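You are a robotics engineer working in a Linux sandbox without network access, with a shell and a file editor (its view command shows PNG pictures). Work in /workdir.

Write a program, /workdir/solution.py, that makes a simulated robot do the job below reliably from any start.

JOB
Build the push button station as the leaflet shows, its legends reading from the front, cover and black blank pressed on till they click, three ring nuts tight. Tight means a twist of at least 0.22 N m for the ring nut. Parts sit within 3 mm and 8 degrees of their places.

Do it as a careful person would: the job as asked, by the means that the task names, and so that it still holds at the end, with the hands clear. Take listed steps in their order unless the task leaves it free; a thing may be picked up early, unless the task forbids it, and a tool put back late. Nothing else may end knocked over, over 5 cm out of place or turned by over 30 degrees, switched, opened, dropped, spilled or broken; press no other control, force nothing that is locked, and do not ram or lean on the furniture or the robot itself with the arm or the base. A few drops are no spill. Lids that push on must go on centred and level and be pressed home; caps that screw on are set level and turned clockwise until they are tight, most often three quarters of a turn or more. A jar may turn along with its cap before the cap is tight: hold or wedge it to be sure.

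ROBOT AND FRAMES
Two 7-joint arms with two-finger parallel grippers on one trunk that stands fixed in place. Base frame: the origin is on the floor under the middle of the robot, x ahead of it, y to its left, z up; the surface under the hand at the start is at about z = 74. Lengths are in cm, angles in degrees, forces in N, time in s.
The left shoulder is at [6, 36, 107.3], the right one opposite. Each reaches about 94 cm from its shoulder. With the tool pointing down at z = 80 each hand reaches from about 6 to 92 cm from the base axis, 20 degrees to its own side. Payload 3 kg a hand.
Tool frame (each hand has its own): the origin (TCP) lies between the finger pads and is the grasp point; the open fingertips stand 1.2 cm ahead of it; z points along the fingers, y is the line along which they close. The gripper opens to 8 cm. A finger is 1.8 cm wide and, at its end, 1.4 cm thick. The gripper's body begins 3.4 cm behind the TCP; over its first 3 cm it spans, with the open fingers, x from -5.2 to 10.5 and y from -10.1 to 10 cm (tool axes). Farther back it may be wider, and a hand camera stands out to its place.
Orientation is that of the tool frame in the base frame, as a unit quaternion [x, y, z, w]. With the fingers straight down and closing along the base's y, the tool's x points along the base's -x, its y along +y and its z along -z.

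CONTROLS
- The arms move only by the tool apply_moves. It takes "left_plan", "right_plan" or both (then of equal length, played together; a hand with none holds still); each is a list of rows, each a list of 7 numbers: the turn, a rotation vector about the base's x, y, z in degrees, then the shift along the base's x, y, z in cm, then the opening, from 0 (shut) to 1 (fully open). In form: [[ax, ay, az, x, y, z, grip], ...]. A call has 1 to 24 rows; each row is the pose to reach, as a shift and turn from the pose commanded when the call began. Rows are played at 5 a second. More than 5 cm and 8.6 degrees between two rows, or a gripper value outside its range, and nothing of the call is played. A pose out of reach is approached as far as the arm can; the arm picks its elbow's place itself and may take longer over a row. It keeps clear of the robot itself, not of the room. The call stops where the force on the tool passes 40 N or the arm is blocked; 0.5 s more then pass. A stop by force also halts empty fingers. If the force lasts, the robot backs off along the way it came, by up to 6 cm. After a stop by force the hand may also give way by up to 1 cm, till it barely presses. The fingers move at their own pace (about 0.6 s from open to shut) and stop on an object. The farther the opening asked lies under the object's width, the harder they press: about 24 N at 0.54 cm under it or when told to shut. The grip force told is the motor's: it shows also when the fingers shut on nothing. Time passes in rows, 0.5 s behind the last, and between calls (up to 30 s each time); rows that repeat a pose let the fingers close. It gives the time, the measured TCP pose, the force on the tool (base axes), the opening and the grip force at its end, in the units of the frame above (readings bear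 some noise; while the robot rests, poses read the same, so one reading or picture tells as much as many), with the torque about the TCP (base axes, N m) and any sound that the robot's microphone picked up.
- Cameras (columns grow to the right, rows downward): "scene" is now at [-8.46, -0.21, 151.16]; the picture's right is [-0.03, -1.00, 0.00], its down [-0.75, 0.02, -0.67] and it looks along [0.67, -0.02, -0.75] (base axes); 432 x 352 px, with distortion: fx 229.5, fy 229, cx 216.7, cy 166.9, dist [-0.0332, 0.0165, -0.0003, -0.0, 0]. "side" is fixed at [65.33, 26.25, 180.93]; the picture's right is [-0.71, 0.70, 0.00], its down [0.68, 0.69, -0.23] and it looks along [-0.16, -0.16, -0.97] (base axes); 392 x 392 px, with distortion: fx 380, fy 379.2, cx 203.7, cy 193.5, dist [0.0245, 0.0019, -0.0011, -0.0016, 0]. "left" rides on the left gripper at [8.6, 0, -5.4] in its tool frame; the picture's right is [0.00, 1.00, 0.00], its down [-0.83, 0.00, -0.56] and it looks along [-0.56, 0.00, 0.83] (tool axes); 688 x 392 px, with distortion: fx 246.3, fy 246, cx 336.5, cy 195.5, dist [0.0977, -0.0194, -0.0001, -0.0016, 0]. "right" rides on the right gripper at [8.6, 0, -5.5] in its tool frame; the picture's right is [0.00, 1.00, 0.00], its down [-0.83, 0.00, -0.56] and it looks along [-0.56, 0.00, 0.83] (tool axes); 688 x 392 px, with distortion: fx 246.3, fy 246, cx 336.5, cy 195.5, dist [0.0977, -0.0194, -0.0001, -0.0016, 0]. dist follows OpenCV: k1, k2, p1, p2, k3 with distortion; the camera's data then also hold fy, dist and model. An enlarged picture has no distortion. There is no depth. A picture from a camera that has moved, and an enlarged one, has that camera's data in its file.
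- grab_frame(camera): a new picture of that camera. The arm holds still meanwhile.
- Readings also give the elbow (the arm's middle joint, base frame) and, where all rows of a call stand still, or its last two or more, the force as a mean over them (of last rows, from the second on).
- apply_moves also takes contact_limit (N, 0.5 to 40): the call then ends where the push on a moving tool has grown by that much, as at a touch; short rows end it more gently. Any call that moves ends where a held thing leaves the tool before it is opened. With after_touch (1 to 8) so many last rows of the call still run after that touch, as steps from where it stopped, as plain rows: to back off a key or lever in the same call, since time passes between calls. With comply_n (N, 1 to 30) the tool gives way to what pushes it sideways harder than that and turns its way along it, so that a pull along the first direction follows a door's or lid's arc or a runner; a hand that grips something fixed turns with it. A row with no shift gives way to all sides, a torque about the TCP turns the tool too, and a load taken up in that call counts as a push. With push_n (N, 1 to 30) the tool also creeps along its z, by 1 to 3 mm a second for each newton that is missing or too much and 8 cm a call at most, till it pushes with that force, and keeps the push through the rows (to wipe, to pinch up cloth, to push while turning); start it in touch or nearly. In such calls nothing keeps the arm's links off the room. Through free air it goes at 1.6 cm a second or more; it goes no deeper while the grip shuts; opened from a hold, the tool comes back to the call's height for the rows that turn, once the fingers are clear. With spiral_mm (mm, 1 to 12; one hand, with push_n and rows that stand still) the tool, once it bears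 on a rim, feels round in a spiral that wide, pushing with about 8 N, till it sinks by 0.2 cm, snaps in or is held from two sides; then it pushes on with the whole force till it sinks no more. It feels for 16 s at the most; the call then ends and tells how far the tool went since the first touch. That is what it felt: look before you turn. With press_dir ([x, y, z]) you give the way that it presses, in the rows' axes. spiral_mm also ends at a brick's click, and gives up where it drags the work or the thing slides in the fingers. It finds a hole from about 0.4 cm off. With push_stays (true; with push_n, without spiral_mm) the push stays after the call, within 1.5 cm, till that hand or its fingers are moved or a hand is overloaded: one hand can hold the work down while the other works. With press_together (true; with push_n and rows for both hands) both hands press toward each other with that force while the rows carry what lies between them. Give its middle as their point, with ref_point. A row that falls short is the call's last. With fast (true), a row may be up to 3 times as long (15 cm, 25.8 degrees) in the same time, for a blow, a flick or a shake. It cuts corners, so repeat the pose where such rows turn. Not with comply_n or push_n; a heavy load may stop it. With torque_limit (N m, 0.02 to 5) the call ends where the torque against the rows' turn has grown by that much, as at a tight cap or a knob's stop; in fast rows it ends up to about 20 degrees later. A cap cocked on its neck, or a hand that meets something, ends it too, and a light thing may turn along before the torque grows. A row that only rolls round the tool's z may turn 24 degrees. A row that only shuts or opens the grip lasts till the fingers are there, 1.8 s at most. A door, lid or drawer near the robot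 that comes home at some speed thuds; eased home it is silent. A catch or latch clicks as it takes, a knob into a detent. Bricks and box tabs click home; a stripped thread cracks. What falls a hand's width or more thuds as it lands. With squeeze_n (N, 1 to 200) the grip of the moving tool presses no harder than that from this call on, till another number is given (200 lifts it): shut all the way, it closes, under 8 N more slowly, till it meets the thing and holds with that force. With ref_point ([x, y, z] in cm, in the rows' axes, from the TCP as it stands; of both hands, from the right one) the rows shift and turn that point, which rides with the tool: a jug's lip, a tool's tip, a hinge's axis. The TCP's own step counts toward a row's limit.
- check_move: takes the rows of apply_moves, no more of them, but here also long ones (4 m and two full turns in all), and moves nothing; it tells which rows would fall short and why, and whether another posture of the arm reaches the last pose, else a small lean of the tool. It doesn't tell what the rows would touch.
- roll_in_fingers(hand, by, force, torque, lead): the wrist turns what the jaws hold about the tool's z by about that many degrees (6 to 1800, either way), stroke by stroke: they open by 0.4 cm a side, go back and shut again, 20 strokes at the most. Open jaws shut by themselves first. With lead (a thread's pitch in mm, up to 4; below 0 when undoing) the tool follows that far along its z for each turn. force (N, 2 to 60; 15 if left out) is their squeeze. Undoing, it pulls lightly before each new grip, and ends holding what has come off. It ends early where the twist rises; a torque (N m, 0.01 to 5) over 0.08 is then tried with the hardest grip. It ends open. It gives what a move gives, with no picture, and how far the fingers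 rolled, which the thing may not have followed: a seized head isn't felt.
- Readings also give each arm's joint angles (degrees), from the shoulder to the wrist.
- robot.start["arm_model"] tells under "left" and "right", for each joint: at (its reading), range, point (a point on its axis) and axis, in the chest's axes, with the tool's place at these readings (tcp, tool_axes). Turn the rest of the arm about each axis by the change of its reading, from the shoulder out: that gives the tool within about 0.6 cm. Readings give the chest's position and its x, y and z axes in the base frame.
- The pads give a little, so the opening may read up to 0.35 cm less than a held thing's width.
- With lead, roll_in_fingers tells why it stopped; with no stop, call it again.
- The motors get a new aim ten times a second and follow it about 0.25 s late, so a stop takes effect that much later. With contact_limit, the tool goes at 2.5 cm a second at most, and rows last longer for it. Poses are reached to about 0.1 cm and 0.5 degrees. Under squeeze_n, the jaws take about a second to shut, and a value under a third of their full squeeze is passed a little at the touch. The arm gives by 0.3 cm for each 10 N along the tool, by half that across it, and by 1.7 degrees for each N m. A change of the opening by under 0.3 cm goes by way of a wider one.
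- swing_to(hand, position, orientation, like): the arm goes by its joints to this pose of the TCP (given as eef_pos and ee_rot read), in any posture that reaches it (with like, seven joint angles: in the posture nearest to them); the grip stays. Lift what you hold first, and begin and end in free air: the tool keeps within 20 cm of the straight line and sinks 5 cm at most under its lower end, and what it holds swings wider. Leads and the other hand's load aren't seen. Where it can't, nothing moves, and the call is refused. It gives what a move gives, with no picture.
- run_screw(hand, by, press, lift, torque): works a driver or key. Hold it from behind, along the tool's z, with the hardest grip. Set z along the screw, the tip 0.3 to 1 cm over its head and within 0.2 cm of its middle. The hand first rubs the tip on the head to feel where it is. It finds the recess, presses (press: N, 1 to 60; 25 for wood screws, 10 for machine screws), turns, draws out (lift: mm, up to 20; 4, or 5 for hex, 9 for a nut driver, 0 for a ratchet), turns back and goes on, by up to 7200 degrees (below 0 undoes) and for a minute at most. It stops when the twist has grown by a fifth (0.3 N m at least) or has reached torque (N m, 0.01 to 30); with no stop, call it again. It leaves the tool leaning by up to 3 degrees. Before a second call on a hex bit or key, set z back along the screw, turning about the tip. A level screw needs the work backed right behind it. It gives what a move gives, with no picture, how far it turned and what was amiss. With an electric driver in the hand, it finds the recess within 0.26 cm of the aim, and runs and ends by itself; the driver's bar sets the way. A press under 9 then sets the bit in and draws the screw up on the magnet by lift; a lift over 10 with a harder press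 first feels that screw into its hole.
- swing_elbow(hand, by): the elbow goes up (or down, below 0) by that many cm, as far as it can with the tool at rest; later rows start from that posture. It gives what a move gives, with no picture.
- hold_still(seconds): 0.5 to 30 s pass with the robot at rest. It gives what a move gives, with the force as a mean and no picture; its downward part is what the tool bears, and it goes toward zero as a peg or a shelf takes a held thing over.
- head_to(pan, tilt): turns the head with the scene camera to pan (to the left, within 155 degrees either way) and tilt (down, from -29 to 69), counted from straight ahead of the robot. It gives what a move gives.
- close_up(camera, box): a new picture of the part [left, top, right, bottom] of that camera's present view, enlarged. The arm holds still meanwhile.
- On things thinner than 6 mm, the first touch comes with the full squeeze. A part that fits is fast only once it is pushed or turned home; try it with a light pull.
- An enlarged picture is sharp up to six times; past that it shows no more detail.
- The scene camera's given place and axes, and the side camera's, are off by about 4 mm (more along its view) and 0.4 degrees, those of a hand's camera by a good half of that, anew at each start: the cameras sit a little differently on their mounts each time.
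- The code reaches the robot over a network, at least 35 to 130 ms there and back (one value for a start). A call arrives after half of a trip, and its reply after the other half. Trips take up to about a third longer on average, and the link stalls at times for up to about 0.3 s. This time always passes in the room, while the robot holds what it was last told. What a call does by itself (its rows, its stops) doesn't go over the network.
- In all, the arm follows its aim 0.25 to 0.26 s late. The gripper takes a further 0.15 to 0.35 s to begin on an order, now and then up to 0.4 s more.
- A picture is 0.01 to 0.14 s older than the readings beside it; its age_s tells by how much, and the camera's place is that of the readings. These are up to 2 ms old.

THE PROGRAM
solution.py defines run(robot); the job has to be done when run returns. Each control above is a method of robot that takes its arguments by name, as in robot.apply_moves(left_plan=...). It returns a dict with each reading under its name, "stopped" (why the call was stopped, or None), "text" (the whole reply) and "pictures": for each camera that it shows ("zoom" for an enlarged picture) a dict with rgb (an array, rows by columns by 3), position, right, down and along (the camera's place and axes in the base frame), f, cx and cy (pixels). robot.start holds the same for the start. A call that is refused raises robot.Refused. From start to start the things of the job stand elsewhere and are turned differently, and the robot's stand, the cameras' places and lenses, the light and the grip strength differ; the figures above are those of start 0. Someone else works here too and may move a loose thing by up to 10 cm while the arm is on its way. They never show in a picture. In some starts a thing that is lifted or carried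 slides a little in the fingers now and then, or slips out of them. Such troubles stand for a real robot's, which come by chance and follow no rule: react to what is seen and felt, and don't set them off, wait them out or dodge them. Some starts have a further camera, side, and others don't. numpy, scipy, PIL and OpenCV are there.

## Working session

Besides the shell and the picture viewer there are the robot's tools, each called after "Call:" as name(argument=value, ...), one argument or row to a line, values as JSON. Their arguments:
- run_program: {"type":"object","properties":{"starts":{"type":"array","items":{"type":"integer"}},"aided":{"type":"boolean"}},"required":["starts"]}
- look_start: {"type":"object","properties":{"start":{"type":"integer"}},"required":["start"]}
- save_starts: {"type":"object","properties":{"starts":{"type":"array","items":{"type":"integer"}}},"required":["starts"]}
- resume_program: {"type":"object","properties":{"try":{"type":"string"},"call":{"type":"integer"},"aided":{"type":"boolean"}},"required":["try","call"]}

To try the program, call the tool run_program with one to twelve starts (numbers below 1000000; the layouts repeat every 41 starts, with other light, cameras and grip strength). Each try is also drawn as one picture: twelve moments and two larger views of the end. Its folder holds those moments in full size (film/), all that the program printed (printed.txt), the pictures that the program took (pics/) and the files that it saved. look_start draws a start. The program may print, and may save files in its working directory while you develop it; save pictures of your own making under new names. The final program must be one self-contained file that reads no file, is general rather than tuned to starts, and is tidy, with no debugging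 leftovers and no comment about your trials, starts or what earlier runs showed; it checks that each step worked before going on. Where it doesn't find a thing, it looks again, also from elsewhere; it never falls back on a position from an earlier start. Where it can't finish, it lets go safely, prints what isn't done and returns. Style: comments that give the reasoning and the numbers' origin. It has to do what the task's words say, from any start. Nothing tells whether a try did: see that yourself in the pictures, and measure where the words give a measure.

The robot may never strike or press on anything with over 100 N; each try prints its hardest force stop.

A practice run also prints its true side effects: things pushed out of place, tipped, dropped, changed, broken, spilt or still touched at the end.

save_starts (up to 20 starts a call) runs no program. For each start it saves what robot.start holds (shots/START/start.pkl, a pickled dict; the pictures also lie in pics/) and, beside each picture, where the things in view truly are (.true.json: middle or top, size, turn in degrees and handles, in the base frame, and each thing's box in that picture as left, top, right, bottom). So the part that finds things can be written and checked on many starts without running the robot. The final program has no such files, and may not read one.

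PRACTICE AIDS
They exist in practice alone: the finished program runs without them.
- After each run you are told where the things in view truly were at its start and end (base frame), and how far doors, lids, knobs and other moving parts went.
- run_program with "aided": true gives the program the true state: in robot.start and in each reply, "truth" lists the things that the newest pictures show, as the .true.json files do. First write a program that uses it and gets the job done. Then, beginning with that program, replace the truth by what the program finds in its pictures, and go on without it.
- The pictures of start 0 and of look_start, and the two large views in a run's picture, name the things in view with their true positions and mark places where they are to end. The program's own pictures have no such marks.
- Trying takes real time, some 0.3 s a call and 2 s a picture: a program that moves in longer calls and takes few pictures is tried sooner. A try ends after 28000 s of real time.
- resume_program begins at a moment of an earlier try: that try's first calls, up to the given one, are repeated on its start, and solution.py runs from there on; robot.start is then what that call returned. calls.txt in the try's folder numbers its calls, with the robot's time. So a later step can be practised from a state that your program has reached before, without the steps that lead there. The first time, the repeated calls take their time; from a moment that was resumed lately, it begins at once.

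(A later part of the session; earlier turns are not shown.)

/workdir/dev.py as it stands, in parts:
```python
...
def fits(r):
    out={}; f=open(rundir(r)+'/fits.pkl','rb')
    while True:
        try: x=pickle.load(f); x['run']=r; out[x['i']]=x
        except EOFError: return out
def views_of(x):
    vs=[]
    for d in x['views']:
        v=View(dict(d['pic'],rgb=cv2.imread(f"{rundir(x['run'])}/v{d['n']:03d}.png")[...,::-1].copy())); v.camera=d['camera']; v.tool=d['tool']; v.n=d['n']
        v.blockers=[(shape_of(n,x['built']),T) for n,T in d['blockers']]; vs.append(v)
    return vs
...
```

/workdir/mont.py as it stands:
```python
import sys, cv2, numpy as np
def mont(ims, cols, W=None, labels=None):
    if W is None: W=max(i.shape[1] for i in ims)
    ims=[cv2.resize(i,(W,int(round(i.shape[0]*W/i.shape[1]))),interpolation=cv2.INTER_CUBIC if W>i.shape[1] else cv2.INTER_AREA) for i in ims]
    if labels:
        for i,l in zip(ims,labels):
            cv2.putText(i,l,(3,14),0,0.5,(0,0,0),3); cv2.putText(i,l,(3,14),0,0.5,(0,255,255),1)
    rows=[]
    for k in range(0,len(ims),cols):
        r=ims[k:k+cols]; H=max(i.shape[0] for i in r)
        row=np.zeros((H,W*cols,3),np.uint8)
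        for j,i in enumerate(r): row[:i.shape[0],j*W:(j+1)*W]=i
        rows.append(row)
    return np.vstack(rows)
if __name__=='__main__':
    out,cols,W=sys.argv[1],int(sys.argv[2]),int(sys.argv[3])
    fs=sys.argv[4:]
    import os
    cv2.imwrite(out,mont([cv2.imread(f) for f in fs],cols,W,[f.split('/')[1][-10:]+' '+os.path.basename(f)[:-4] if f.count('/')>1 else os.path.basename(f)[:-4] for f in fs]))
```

Call:
run_program(
  starts=[527,568,522,410,411,412,413,414,415,416],
  aided=true,
)

```text
start 527: the program ran to its end; ended at 909 s after 471 calls; force stops 0; side effects: none; picture: runs/054_start527/film.png
truly, at the start (base frame, cm): white button operator middle [25.6, 14.2, 77.9], turned 49.0 degrees; white legend plate middle [34.0, -33.0, 75.9], turned -90.0 degrees; green button operator middle [39.4, 33.4, 75.9], turned 150.0 degrees; green legend plate middle [34.0, -40.0, 75.9], turned -90.0 degrees; red button operator middle [65.3, 16.6, 77.4], turned 81.0 degrees; red legend plate middle [34.0, -26.0, 75.9], turned -90.0 degrees; station cover middle [54.8, -8.0, 76.5], turned -90.0 degrees; ring nut middle [45.0, -27.5, 75.4], turned -90.0 degrees; ring nut middle [50.4, -30.3, 75.4], turned -11.0 degrees; ring nut middle [44.7, -37.6, 75.4], turned 39.0 degrees; black hole blank middle [55.0, 12.0, 75.7], turned -90.0 degrees; station box middle [43.0, -7.0, 76.8], turned -90.0 degrees; green kit board middle [44.0, -8.0, 75.0], turned -90.0 degrees; leaflet middle [83.4, -5.1, 87.3], turned -92.0 degrees
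truly, at the end (base frame, cm): white button operator middle [42.3, 1.7, 79.0], turned 89.0 degrees; white legend plate middle [42.9, 1.7, 79.9], turned -89.0 degrees; green button operator middle [42.4, -4.8, 79.0], turned -91.0 degrees; green legend plate middle [43.0, -4.8, 79.9], turned -89.0 degrees; red button operator middle [42.4, -11.3, 79.0], turned 89.0 degrees; red legend plate middle [43.1, -11.3, 79.9], turned -89.0 degrees; station cover middle [42.8, -8.1, 79.1], turned -89.0 degrees; ring nut middle [42.4, -11.3, 80.6], turned 167.0 degrees; ring nut middle [42.4, -4.8, 80.6], turned 33.0 degrees; ring nut middle [42.3, 1.7, 80.6], turned 122.0 degrees; black hole blank middle [42.5, -17.8, 79.9], turned 167.0 degrees; blue work shirt middle [56.7, -57.7, 78.4]; orange relay middle [51.9, -87.2, 77.7], turned -90.0 degrees
The station is built.
t 909.0 wall 940

start 568: the program ran to its end; ended at 896 s after 465 calls; force stops 0; side effects: none; picture: runs/054_start568/film.png
truly, at the start (base frame, cm): white button operator middle [25.6, 14.2, 77.9], turned 49.0 degrees; white legend plate middle [34.0, -33.0, 75.9], turned -90.0 degrees; green button operator middle [39.4, 33.4, 75.9], turned 150.0 degrees; green legend plate middle [34.0, -40.0, 75.9], turned -90.0 degrees; red button operator middle [65.3, 16.6, 77.4], turned 81.0 degrees; red legend plate middle [34.0, -26.0, 75.9], turned -90.0 degrees; station cover middle [54.8, -8.0, 76.5], turned -90.0 degrees; ring nut middle [45.0, -27.5, 75.4], turned -90.0 degrees; ring nut middle [50.4, -30.3, 75.4], turned -11.0 degrees; ring nut middle [44.7, -37.6, 75.4], turned 39.0 degrees; black hole blank middle [55.0, 12.0, 75.7], turned -90.0 degrees; station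 box middle [43.0, -7.0, 76.8], turned -90.0 degrees; green kit board middle [44.0, -8.0, 75.0], turned -90.0 degrees; leaflet middle [83.4, -5.1, 87.3], turned -92.0 degrees
truly, at the end (base frame, cm): white button operator middle [42.6, 1.7, 79.0], turned 88.0 degrees; white legend plate middle [43.2, 1.8, 79.9], turned -89.0 degrees; green button operator middle [42.6, -4.7, 79.0], turned -90.0 degrees; green legend plate middle [43.2, -4.7, 79.9], turned -90.0 degrees; red button operator middle [42.6, -11.3, 79.0], turned 88.0 degrees; red legend plate middle [43.2, -11.3, 79.9], turned -90.0 degrees; station cover middle [43.0, -8.0, 79.1], turned -90.0 degrees; ring nut middle [42.6, -11.3, 80.6], turned 167.0 degrees; ring nut middle [42.6, 1.7, 80.6], turned 123.0 degrees; ring nut middle [42.6, -4.7, 80.6], turned 35.0 degrees; black hole blank middle [42.6, -17.8, 79.9], turned -175.0 degrees; blue work shirt middle [56.7, -57.7, 78.4]; orange relay middle [51.9, -87.2, 77.7], turned -90.0 degrees
The station is built.
t 895.9 wall 951

start 522: the program ran to its end; ended at 911 s after 513 calls; force stops 0; side effects: none; picture: runs/054_start522/film.png
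truly, at the start (base frame, cm): white button operator middle [33.3, 12.7, 78.3], turned -35.0 degrees; white legend plate middle [34.0, -43.0, 75.9], turned -90.0 degrees; green button operator middle [66.6, -17.9, 77.4], turned 171.0 degrees; green legend plate middle [34.0, -50.0, 75.9], turned -90.0 degrees; red button operator middle [33.7, -22.6, 78.3], turned 172.0 degrees; red legend plate middle [34.0, -36.0, 75.9], turned -90.0 degrees; station cover middle [54.8, -18.0, 76.5], turned -90.0 degrees; ring nut middle [45.0, -37.5, 75.4], turned -90.0 degrees; ring nut middle [50.0, -43.7, 75.4], turned -90.0 degrees; ring nut middle [45.0, -49.9, 75.4], turned -90.0 degrees; black hole blank middle [53.6, 2.8, 75.7], turned -117.0 degrees; station box middle [43.0, -17.0, 76.8], turned -90.0 degrees; green kit board middle [44.0, -18.0, 75.0], turned -90.0 degrees; leaflet middle [83.6, -16.4, 87.3], turned -91.0 degrees; blue work shirt middle [56.7, -67.7, 78.4]
truly, at the end (base frame, cm): white button operator middle [42.6, -8.4, 79.0], turned 179.0 degrees; white legend plate middle [43.1, -8.4, 79.9], turned -90.0 degrees; green button operator middle [42.4, -14.9, 79.0], turned 179.0 degrees; green legend plate middle [43.1, -14.9, 79.9], turned -91.0 degrees; red button operator middle [42.5, -21.4, 79.0], turned 179.0 degrees; red legend plate middle [43.0, -21.4, 79.9], turned -90.0 degrees; station cover middle [42.8, -18.1, 79.1], turned -91.0 degrees; ring nut middle [42.4, -14.9, 80.6], turned 169.0 degrees; ring nut middle [42.5, -21.4, 80.6], turned -148.0 degrees; ring nut middle [42.6, -8.4, 80.6], turned -149.0 degrees; black hole blank middle [42.3, -27.9, 79.9], turned 170.0 degrees; blue work shirt middle [56.7, -67.7, 78.4]
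The station is built.
t 911.2 wall 945

start 410: the program ran to its end; ended at 12 s after 8 calls; force stops 0; side effects: none; picture: runs/054_start410/film.png
truly, at the start (base frame, cm): white button operator middle [72.9, 17.4, 77.8], turned -37.0 degrees; white legend plate middle [44.0, -28.0, 75.9], turned -90.0 degrees; green button operator middle [59.9, 38.2, 75.9], turned 148.0 degrees; green legend plate middle [44.0, -35.0, 75.9], turned -90.0 degrees; red button operator middle [72.6, 1.2, 77.4], turned 103.0 degrees; red legend plate middle [44.0, -21.0, 75.9], turned -90.0 degrees; station cover middle [64.8, -3.0, 76.5], turned -90.0 degrees; ring nut middle [55.0, -22.5, 75.4], turned -90.0 degrees; ring nut middle [60.4, -25.2, 75.4], turned -172.0 degrees; ring nut middle [53.7, -28.5, 75.4], turned -166.0 degrees; black hole blank middle [63.1, 17.6, 75.7], turned 47.0 degrees; station box middle [53.0, -2.0, 76.8], turned -90.0 degrees; green kit board middle [54.0, -3.0, 75.0], turned -90.0 degrees; leaflet middle [92.4, 0.6, 87.3], turned -107.0 degrees
truly, at the end (base frame, cm): white button operator middle [72.9, 17.4, 77.8], turned -37.0 degrees; white legend plate middle [44.0, -28.0, 75.9], turned -90.0 degrees; green button operator middle [59.9, 38.2, 75.9], turned 148.0 degrees; green legend plate middle [44.0, -35.0, 75.9], turned -90.0 degrees; red button operator middle [72.6, 1.2, 77.4], turned 103.0 degrees; red legend plate middle [44.0, -21.0, 75.9], turned -90.0 degrees; station cover middle [64.8, -3.0, 76.5], turned -90.0 degrees; ring nut middle [55.0, -22.5, 75.4], turned -90.0 degrees; ring nut middle [60.4, -25.2, 75.4], turned -172.0 degrees; ring nut middle [53.7, -28.5, 75.4], turned -166.0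 degrees; black hole blank middle [63.1, 17.6, 75.7], turned 47.0 degrees
ERROR error("OpenCV(4.12.0) /io/opencv/modules/imgproc/src/drawing.cpp:2404: error: (-215:Assertion failed) points.checkVector(2, CV_32S) >= 0 in function 'fillConvexPoly'\n")
Gave up: OpenCV(4.12.0) /io/opencv/modules/imgproc/src/drawing.cpp:2404: error: (-215:Assertion failed) points.checkVector(2, CV_32S) >= 0 in function 'fillConvexPoly'

Not done: white operator, green operator, red operator, cover, white plate, green plate, red plate, white nut, green nut, red nut, blank, the click of each catch
t 11.0 wall 22

start 411: the program ran to its end; ended at 1044 s after 561 calls; force stops 0; side effects: none; picture: runs/054_start411/film.png
truly, at the start (base frame, cm): white button operator middle [51.6, 36.5, 77.4], turned -93.0 degrees; white legend plate middle [39.0, -28.0, 75.9], turned -90.0 degrees; green button operator middle [48.7, 20.3, 78.3], turned -69.0 degrees; green legend plate middle [39.0, -35.0, 75.9], turned -90.0 degrees; red button operator middle [38.0, 17.2, 78.3], turned -69.0 degrees; red legend plate middle [39.0, -21.0, 75.9], turned -90.0 degrees; station cover middle [59.8, -3.0, 76.5], turned -90.0 degrees; ring nut middle [50.4, -24.1, 75.4], turned 81.0 degrees; ring nut middle [56.8, -27.6, 75.4], turned 158.0 degrees; ring nut middle [50.0, -34.9, 75.4], turned -90.0 degrees; black hole blank middle [61.9, 18.1, 75.7], turned -52.0 degrees; station box middle [48.0, -2.0, 76.8], turned -90.0 degrees; green kit board middle [49.0, -3.0, 75.0], turned -90.0 degrees; leaflet middle [88.4, 2.9, 87.3], turned -104.0 degrees; blue work shirt middle [61.7, -52.7, 78.4]
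truly, at the end (base frame, cm): white button operator middle [47.5, 6.6, 79.0], turned -92.0 degrees; white legend plate middle [48.0, 6.6, 79.9], turned -89.0 degrees; green button operator middle [47.5, 0.1, 79.0], turned -92.0 degrees; green legend plate middle [48.1, 0.1, 79.9], turned -90.0 degrees; red button operator middle [47.4, -6.4, 79.0], turned -91.0 degrees; red legend plate middle [48.1, -6.4, 79.9], turned -90.0 degrees; station cover middle [47.9, -3.1, 79.1], turned -90.0 degrees; ring nut middle [47.5, 0.1, 80.6], turned 32.0 degrees; ring nut middle [47.5, 6.6, 80.6], turned -148.0 degrees; ring nut middle [47.4, -6.4, 80.6], turned 166.0 degrees; black hole blank middle [47.5, -12.9, 79.9], turned 179.0 degrees; orange relay middle [56.9, -82.2, 77.7], turned -90.0 degrees; blue work shirt middle [61.7, -52.7, 78.4]
Setback: the white operator has slid in the fingers
Setback: the white plate slipped out of the fingers
The station is built.
t 1044.1 wall 1059

start 412: the program ran to its end; ended at 867 s after 478 calls; force stops 0; side effects: none; picture: runs/054_start412/film.png
truly, at the start (base frame, cm): white button operator middle [34.0, -9.3, 78.3], turned 158.0 degrees; white legend plate middle [39.0, -33.0, 75.9], turned -90.0 degrees; green button operator middle [37.5, 14.3, 78.3], turned 52.0 degrees; green legend plate middle [39.0, -40.0, 75.9], turned -90.0 degrees; red button operator middle [54.6, 25.1, 78.3], turned -167.0 degrees; red legend plate middle [39.0, -26.0, 75.9], turned -90.0 degrees; station cover middle [59.8, -8.0, 76.5], turned -90.0 degrees; ring nut middle [50.0, -27.5, 75.4], turned -90.0 degrees; ring nut middle [55.0, -33.7, 75.4], turned -90.0 degrees; ring nut middle [48.7, -41.1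, 75.4], turned -166.0 degrees; black hole blank middle [58.7, 12.4, 75.7], turned -7.0 degrees; station box middle [48.0, -7.0, 76.8], turned -90.0 degrees; green kit board middle [49.0, -8.0, 75.0], turned -90.0 degrees; leaflet middle [85.4, -11.4, 87.3], turned -84.0 degrees
truly, at the end (base frame, cm): white button operator middle [47.6, 1.9, 79.0], turned -90.0 degrees; white legend plate middle [48.2, 1.8, 79.9], turned -90.0 degrees; green button operator middle [47.6, -4.6, 79.0], turned 0.0 degrees; green legend plate middle [48.2, -4.6, 79.9], turned -90.0 degrees; red button operator middle [47.6, -11.1, 79.0], turned 179.0 degrees; red legend plate middle [48.2, -11.1, 79.9], turned -90.0 degrees; station cover middle [48.0, -7.9, 79.1], turned -90.0 degrees; ring nut middle [47.6, -11.1, 80.6], turned 168.0 degrees; ring nut middle [47.6, 1.9, 80.6], turned -101.0 degrees; ring nut middle [47.6, -4.6, 80.6], turned -103.0 degrees; black hole blank middle [47.6, -17.7, 79.9], turned -100.0 degrees; blue work shirt middle [61.7, -57.7, 78.4]
The station is built.
t 866.9 wall 917

start 413: the program ran to its end; ended at 827 s after 475 calls; force stops 0; side effects: none; picture: runs/054_start413/film.png
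truly, at the start (base frame, cm): white button operator middle [38.1, 13.8, 78.3], turned 2.0 degrees; white legend plate middle [44.0, -28.0, 75.9], turned -90.0 degrees; green button operator middle [74.9, 19.6, 77.4], turned 3.0 degrees; green legend plate middle [44.0, -35.0, 75.9], turned -90.0 degrees; red button operator middle [75.8, 29.7, 77.4], turned 145.0 degrees; red legend plate middle [44.0, -21.0, 75.9], turned -90.0 degrees; station cover middle [64.8, -3.0, 76.5], turned -90.0 degrees; ring nut middle [55.0, -22.5, 75.4], turned -90.0 degrees; ring nut middle [60.0, -28.7, 75.4], turned -90.0 degrees; ring nut middle [55.0, -34.9, 75.4], turned -90.0 degrees; black hole blank middle [65.0, 17.0, 75.7], turned -90.0 degrees; station box middle [53.0, -2.0, 76.8], turned -90.0 degrees; green kit board middle [54.0, -3.0, 75.0], turned -90.0 degrees
truly, at the end (base frame, cm): white button operator middle [52.6, 6.7, 79.0], turned -92.0 degrees; white legend plate middle [53.2, 6.7, 79.9], turned -90.0 degrees; green button operator middle [52.6, 0.2, 79.0], turned -1.0 degrees; green legend plate middle [53.2, 0.2, 79.9], turned -90.0 degrees; red button operator middle [52.6, -6.3, 79.0], turned 88.0 degrees; red legend plate middle [53.2, -6.3, 79.9], turned -90.0 degrees; station cover middle [53.0, -3.0, 79.1], turned -90.0 degrees; ring nut middle [52.6, -6.3, 80.6], turned 168.0 degrees; ring nut middle [52.6, 0.2, 80.6], turned -56.0 degrees; ring nut middle [52.6, 6.7, 80.6], turned -147.0 degrees; black hole blank middle [52.6, -12.8, 79.9], turned 166.0 degrees
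The station is built.
t 826.9 wall 850

start 414: the program ran to its end; ended at 826 s after 483 calls; force stops 0; side effects: none; picture: runs/054_start414/film.png
truly, at the start (base frame, cm): white button operator middle [41.9, 25.6, 78.3], turned 163.0 degrees; white legend plate middle [44.0, -23.0, 75.9], turned -90.0 degrees; green button operator middle [39.0, 33.7, 78.3], turned -31.0 degrees; green legend plate middle [44.0, -30.0, 75.9], turned -90.0 degrees; red button operator middle [56.4, 25.3, 78.3], turned 151.0 degrees; red legend plate middle [44.0, -16.0, 75.9], turned -90.0 degrees; station cover middle [64.8, 2.0, 76.5], turned -90.0 degrees; ring nut middle [53.8, -15.9, 75.4], turned 14.0 degrees; ring nut middle [60.0, -23.7, 75.4], turned -90.0 degrees; ring nut middle [55.0, -29.9, 75.4], turned -90.0 degrees; black hole blank middle [63.2, 20.1, 75.7], turned -4.0 degrees; station box middle [53.0, 3.0, 76.8], turned -90.0 degrees; green kit board middle [54.0, 2.0, 75.0], turned -90.0 degrees; leaflet middle [88.3, 2.7, 87.3], turned -75.0 degrees
truly, at the end (base frame, cm): white button operator middle [52.6, 11.9, 79.0], turned 179.0 degrees; white legend plate middle [53.2, 11.8, 79.9], turned -90.0 degrees; green button operator middle [52.6, 5.4, 79.0], turned -90.0 degrees; green legend plate middle [53.2, 5.4, 79.9], turned -90.0 degrees; red button operator middle [52.5, -1.1, 79.0], turned 89.0 degrees; red legend plate middle [53.1, -1.1, 79.9], turned -90.0 degrees; station cover middle [52.9, 2.1, 79.1], turned -90.0 degrees; ring nut middle [52.5, -1.1, 80.6], turned -102.0 degrees; ring nut middle [52.6, 5.4, 80.6], turned -101.0 degrees; ring nut middle [52.6, 11.9, 80.6], turned 79.0 degrees; black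 hole blank middle [52.5, -7.7, 79.9], turned 19.0 degrees; orange relay middle [61.9, -77.2, 77.7], turned -90.0 degrees
The station is built.
t 825.6 wall 888

start 415: the program ran to its end; ended at 895 s after 520 calls; force stops 0; side effects: none; picture: runs/054_start415/film.png
truly, at the start (base frame, cm): white button operator middle [35.8, 10.7, 77.4], turned -94.0 degrees; white legend plate middle [44.0, -23.0, 75.9], turned -90.0 degrees; green button operator middle [39.3, 35.6, 78.3], turned -164.0 degrees; green legend plate middle [44.0, -30.0, 75.9], turned -90.0 degrees; red button operator middle [48.4, 24.9, 78.3], turned -90.0 degrees; red legend plate middle [44.0, -16.0, 75.9], turned -90.0 degrees; station cover middle [65.4, -0.1, 76.5], turned 80.0 degrees; ring nut middle [55.0, -17.5, 75.4], turned -90.0 degrees; ring nut middle [60.0, -23.7, 75.4], turned -90.0 degrees; ring nut middle [55.0, -29.9, 75.4], turned -90.0 degrees; black hole blank middle [66.4, 20.5, 75.7], turned -136.0 degrees; station box middle [53.0, 3.0, 76.8], turned -90.0 degrees; green kit board middle [54.0, 2.0, 75.0], turned -90.0 degrees
truly, at the end (base frame, cm): white button operator middle [52.7, 11.9, 79.0], turned -2.0 degrees; white legend plate middle [53.3, 11.9, 79.9], turned -89.0 degrees; green button operator middle [52.7, 5.4, 79.0], turned 179.0 degrees; green legend plate middle [53.3, 5.4, 79.9], turned -90.0 degrees; red button operator middle [52.7, -1.0, 79.0], turned -90.0 degrees; red legend plate middle [53.2, -1.1, 79.9], turned -90.0 degrees; station cover middle [53.0, 2.1, 79.1], turned -90.0 degrees; ring nut middle [52.7, -1.0, 80.6], turned 170.0 degrees; ring nut middle [52.7, 5.4, 80.6], turned -103.0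 degrees; ring nut middle [52.7, 11.9, 80.6], turned 78.0 degrees; black hole blank middle [52.6, -7.6, 79.9], turned -86.0 degrees; orange relay middle [61.9, -77.2, 77.7], turned -90.0 degrees
The station is built.
t 894.7 wall 955

start 416: the program ran to its end; ended at 875 s after 486 calls; force stops 0; side effects: none; picture: runs/054_start416/film.png
truly, at the start (base frame, cm): white button operator middle [30.1, 12.1, 78.3], turned -76.0 degrees; white legend plate middle [34.0, -38.0, 75.9], turned -90.0 degrees; green button operator middle [29.5, 18.3, 78.3], turned 120.0 degrees; green legend plate middle [34.0, -45.0, 75.9], turned -90.0 degrees; red button operator middle [64.8, -12.5, 77.4], turned -97.0 degrees; red legend plate middle [34.0, -31.0, 75.9], turned -90.0 degrees; station cover middle [54.8, -13.0, 76.5], turned -90.0 degrees; ring nut middle [45.0, -32.5, 75.4], turned -90.0 degrees; ring nut middle [50.0, -38.7, 75.4], turned -90.0 degrees; ring nut middle [43.9, -40.8, 75.4], turned -85.0 degrees; black hole blank middle [55.0, 7.0, 75.7], turned -90.0 degrees; leaflet middle [82.4, -14.1, 87.3], turned -102.0 degrees; station box middle [43.0, -12.0, 76.8], turned -90.0 degrees; green kit board middle [44.0, -13.0, 75.0], turned -90.0 degrees; blue work shirt middle [56.7, -62.7, 78.4]
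truly, at the end (base frame, cm): white button operator middle [42.6, -3.2, 79.0], turned 178.0 degrees; white legend plate middle [43.2, -3.2, 79.9], turned -90.0 degrees; green button operator middle [42.5, -9.8, 79.0], turned 88.0 degrees; green legend plate middle [43.1, -9.8, 79.9], turned -90.0 degrees; red button operator middle [42.5, -16.3, 79.0], turned -92.0 degrees; red legend plate middle [43.1, -16.3, 79.9], turned -91.0 degrees; station cover middle [42.9, -13.0, 79.1], turned -90.0 degrees; ring nut middle [42.5, -16.3, 80.6], turned 165.0 degrees; ring nut middle [42.5, -9.8, 80.6], turned -58.0 degrees; ring nut middle [42.6, -3.2, 80.6], turned -101.0 degrees; black hole blank middle [42.4, -22.8, 79.9], turned -176.0 degrees; blue work shirt middle [56.7, -62.7, 78.4]
Setback: the green nut slipped out of the fingers
The station is built.
t 874.7 wall 940
```

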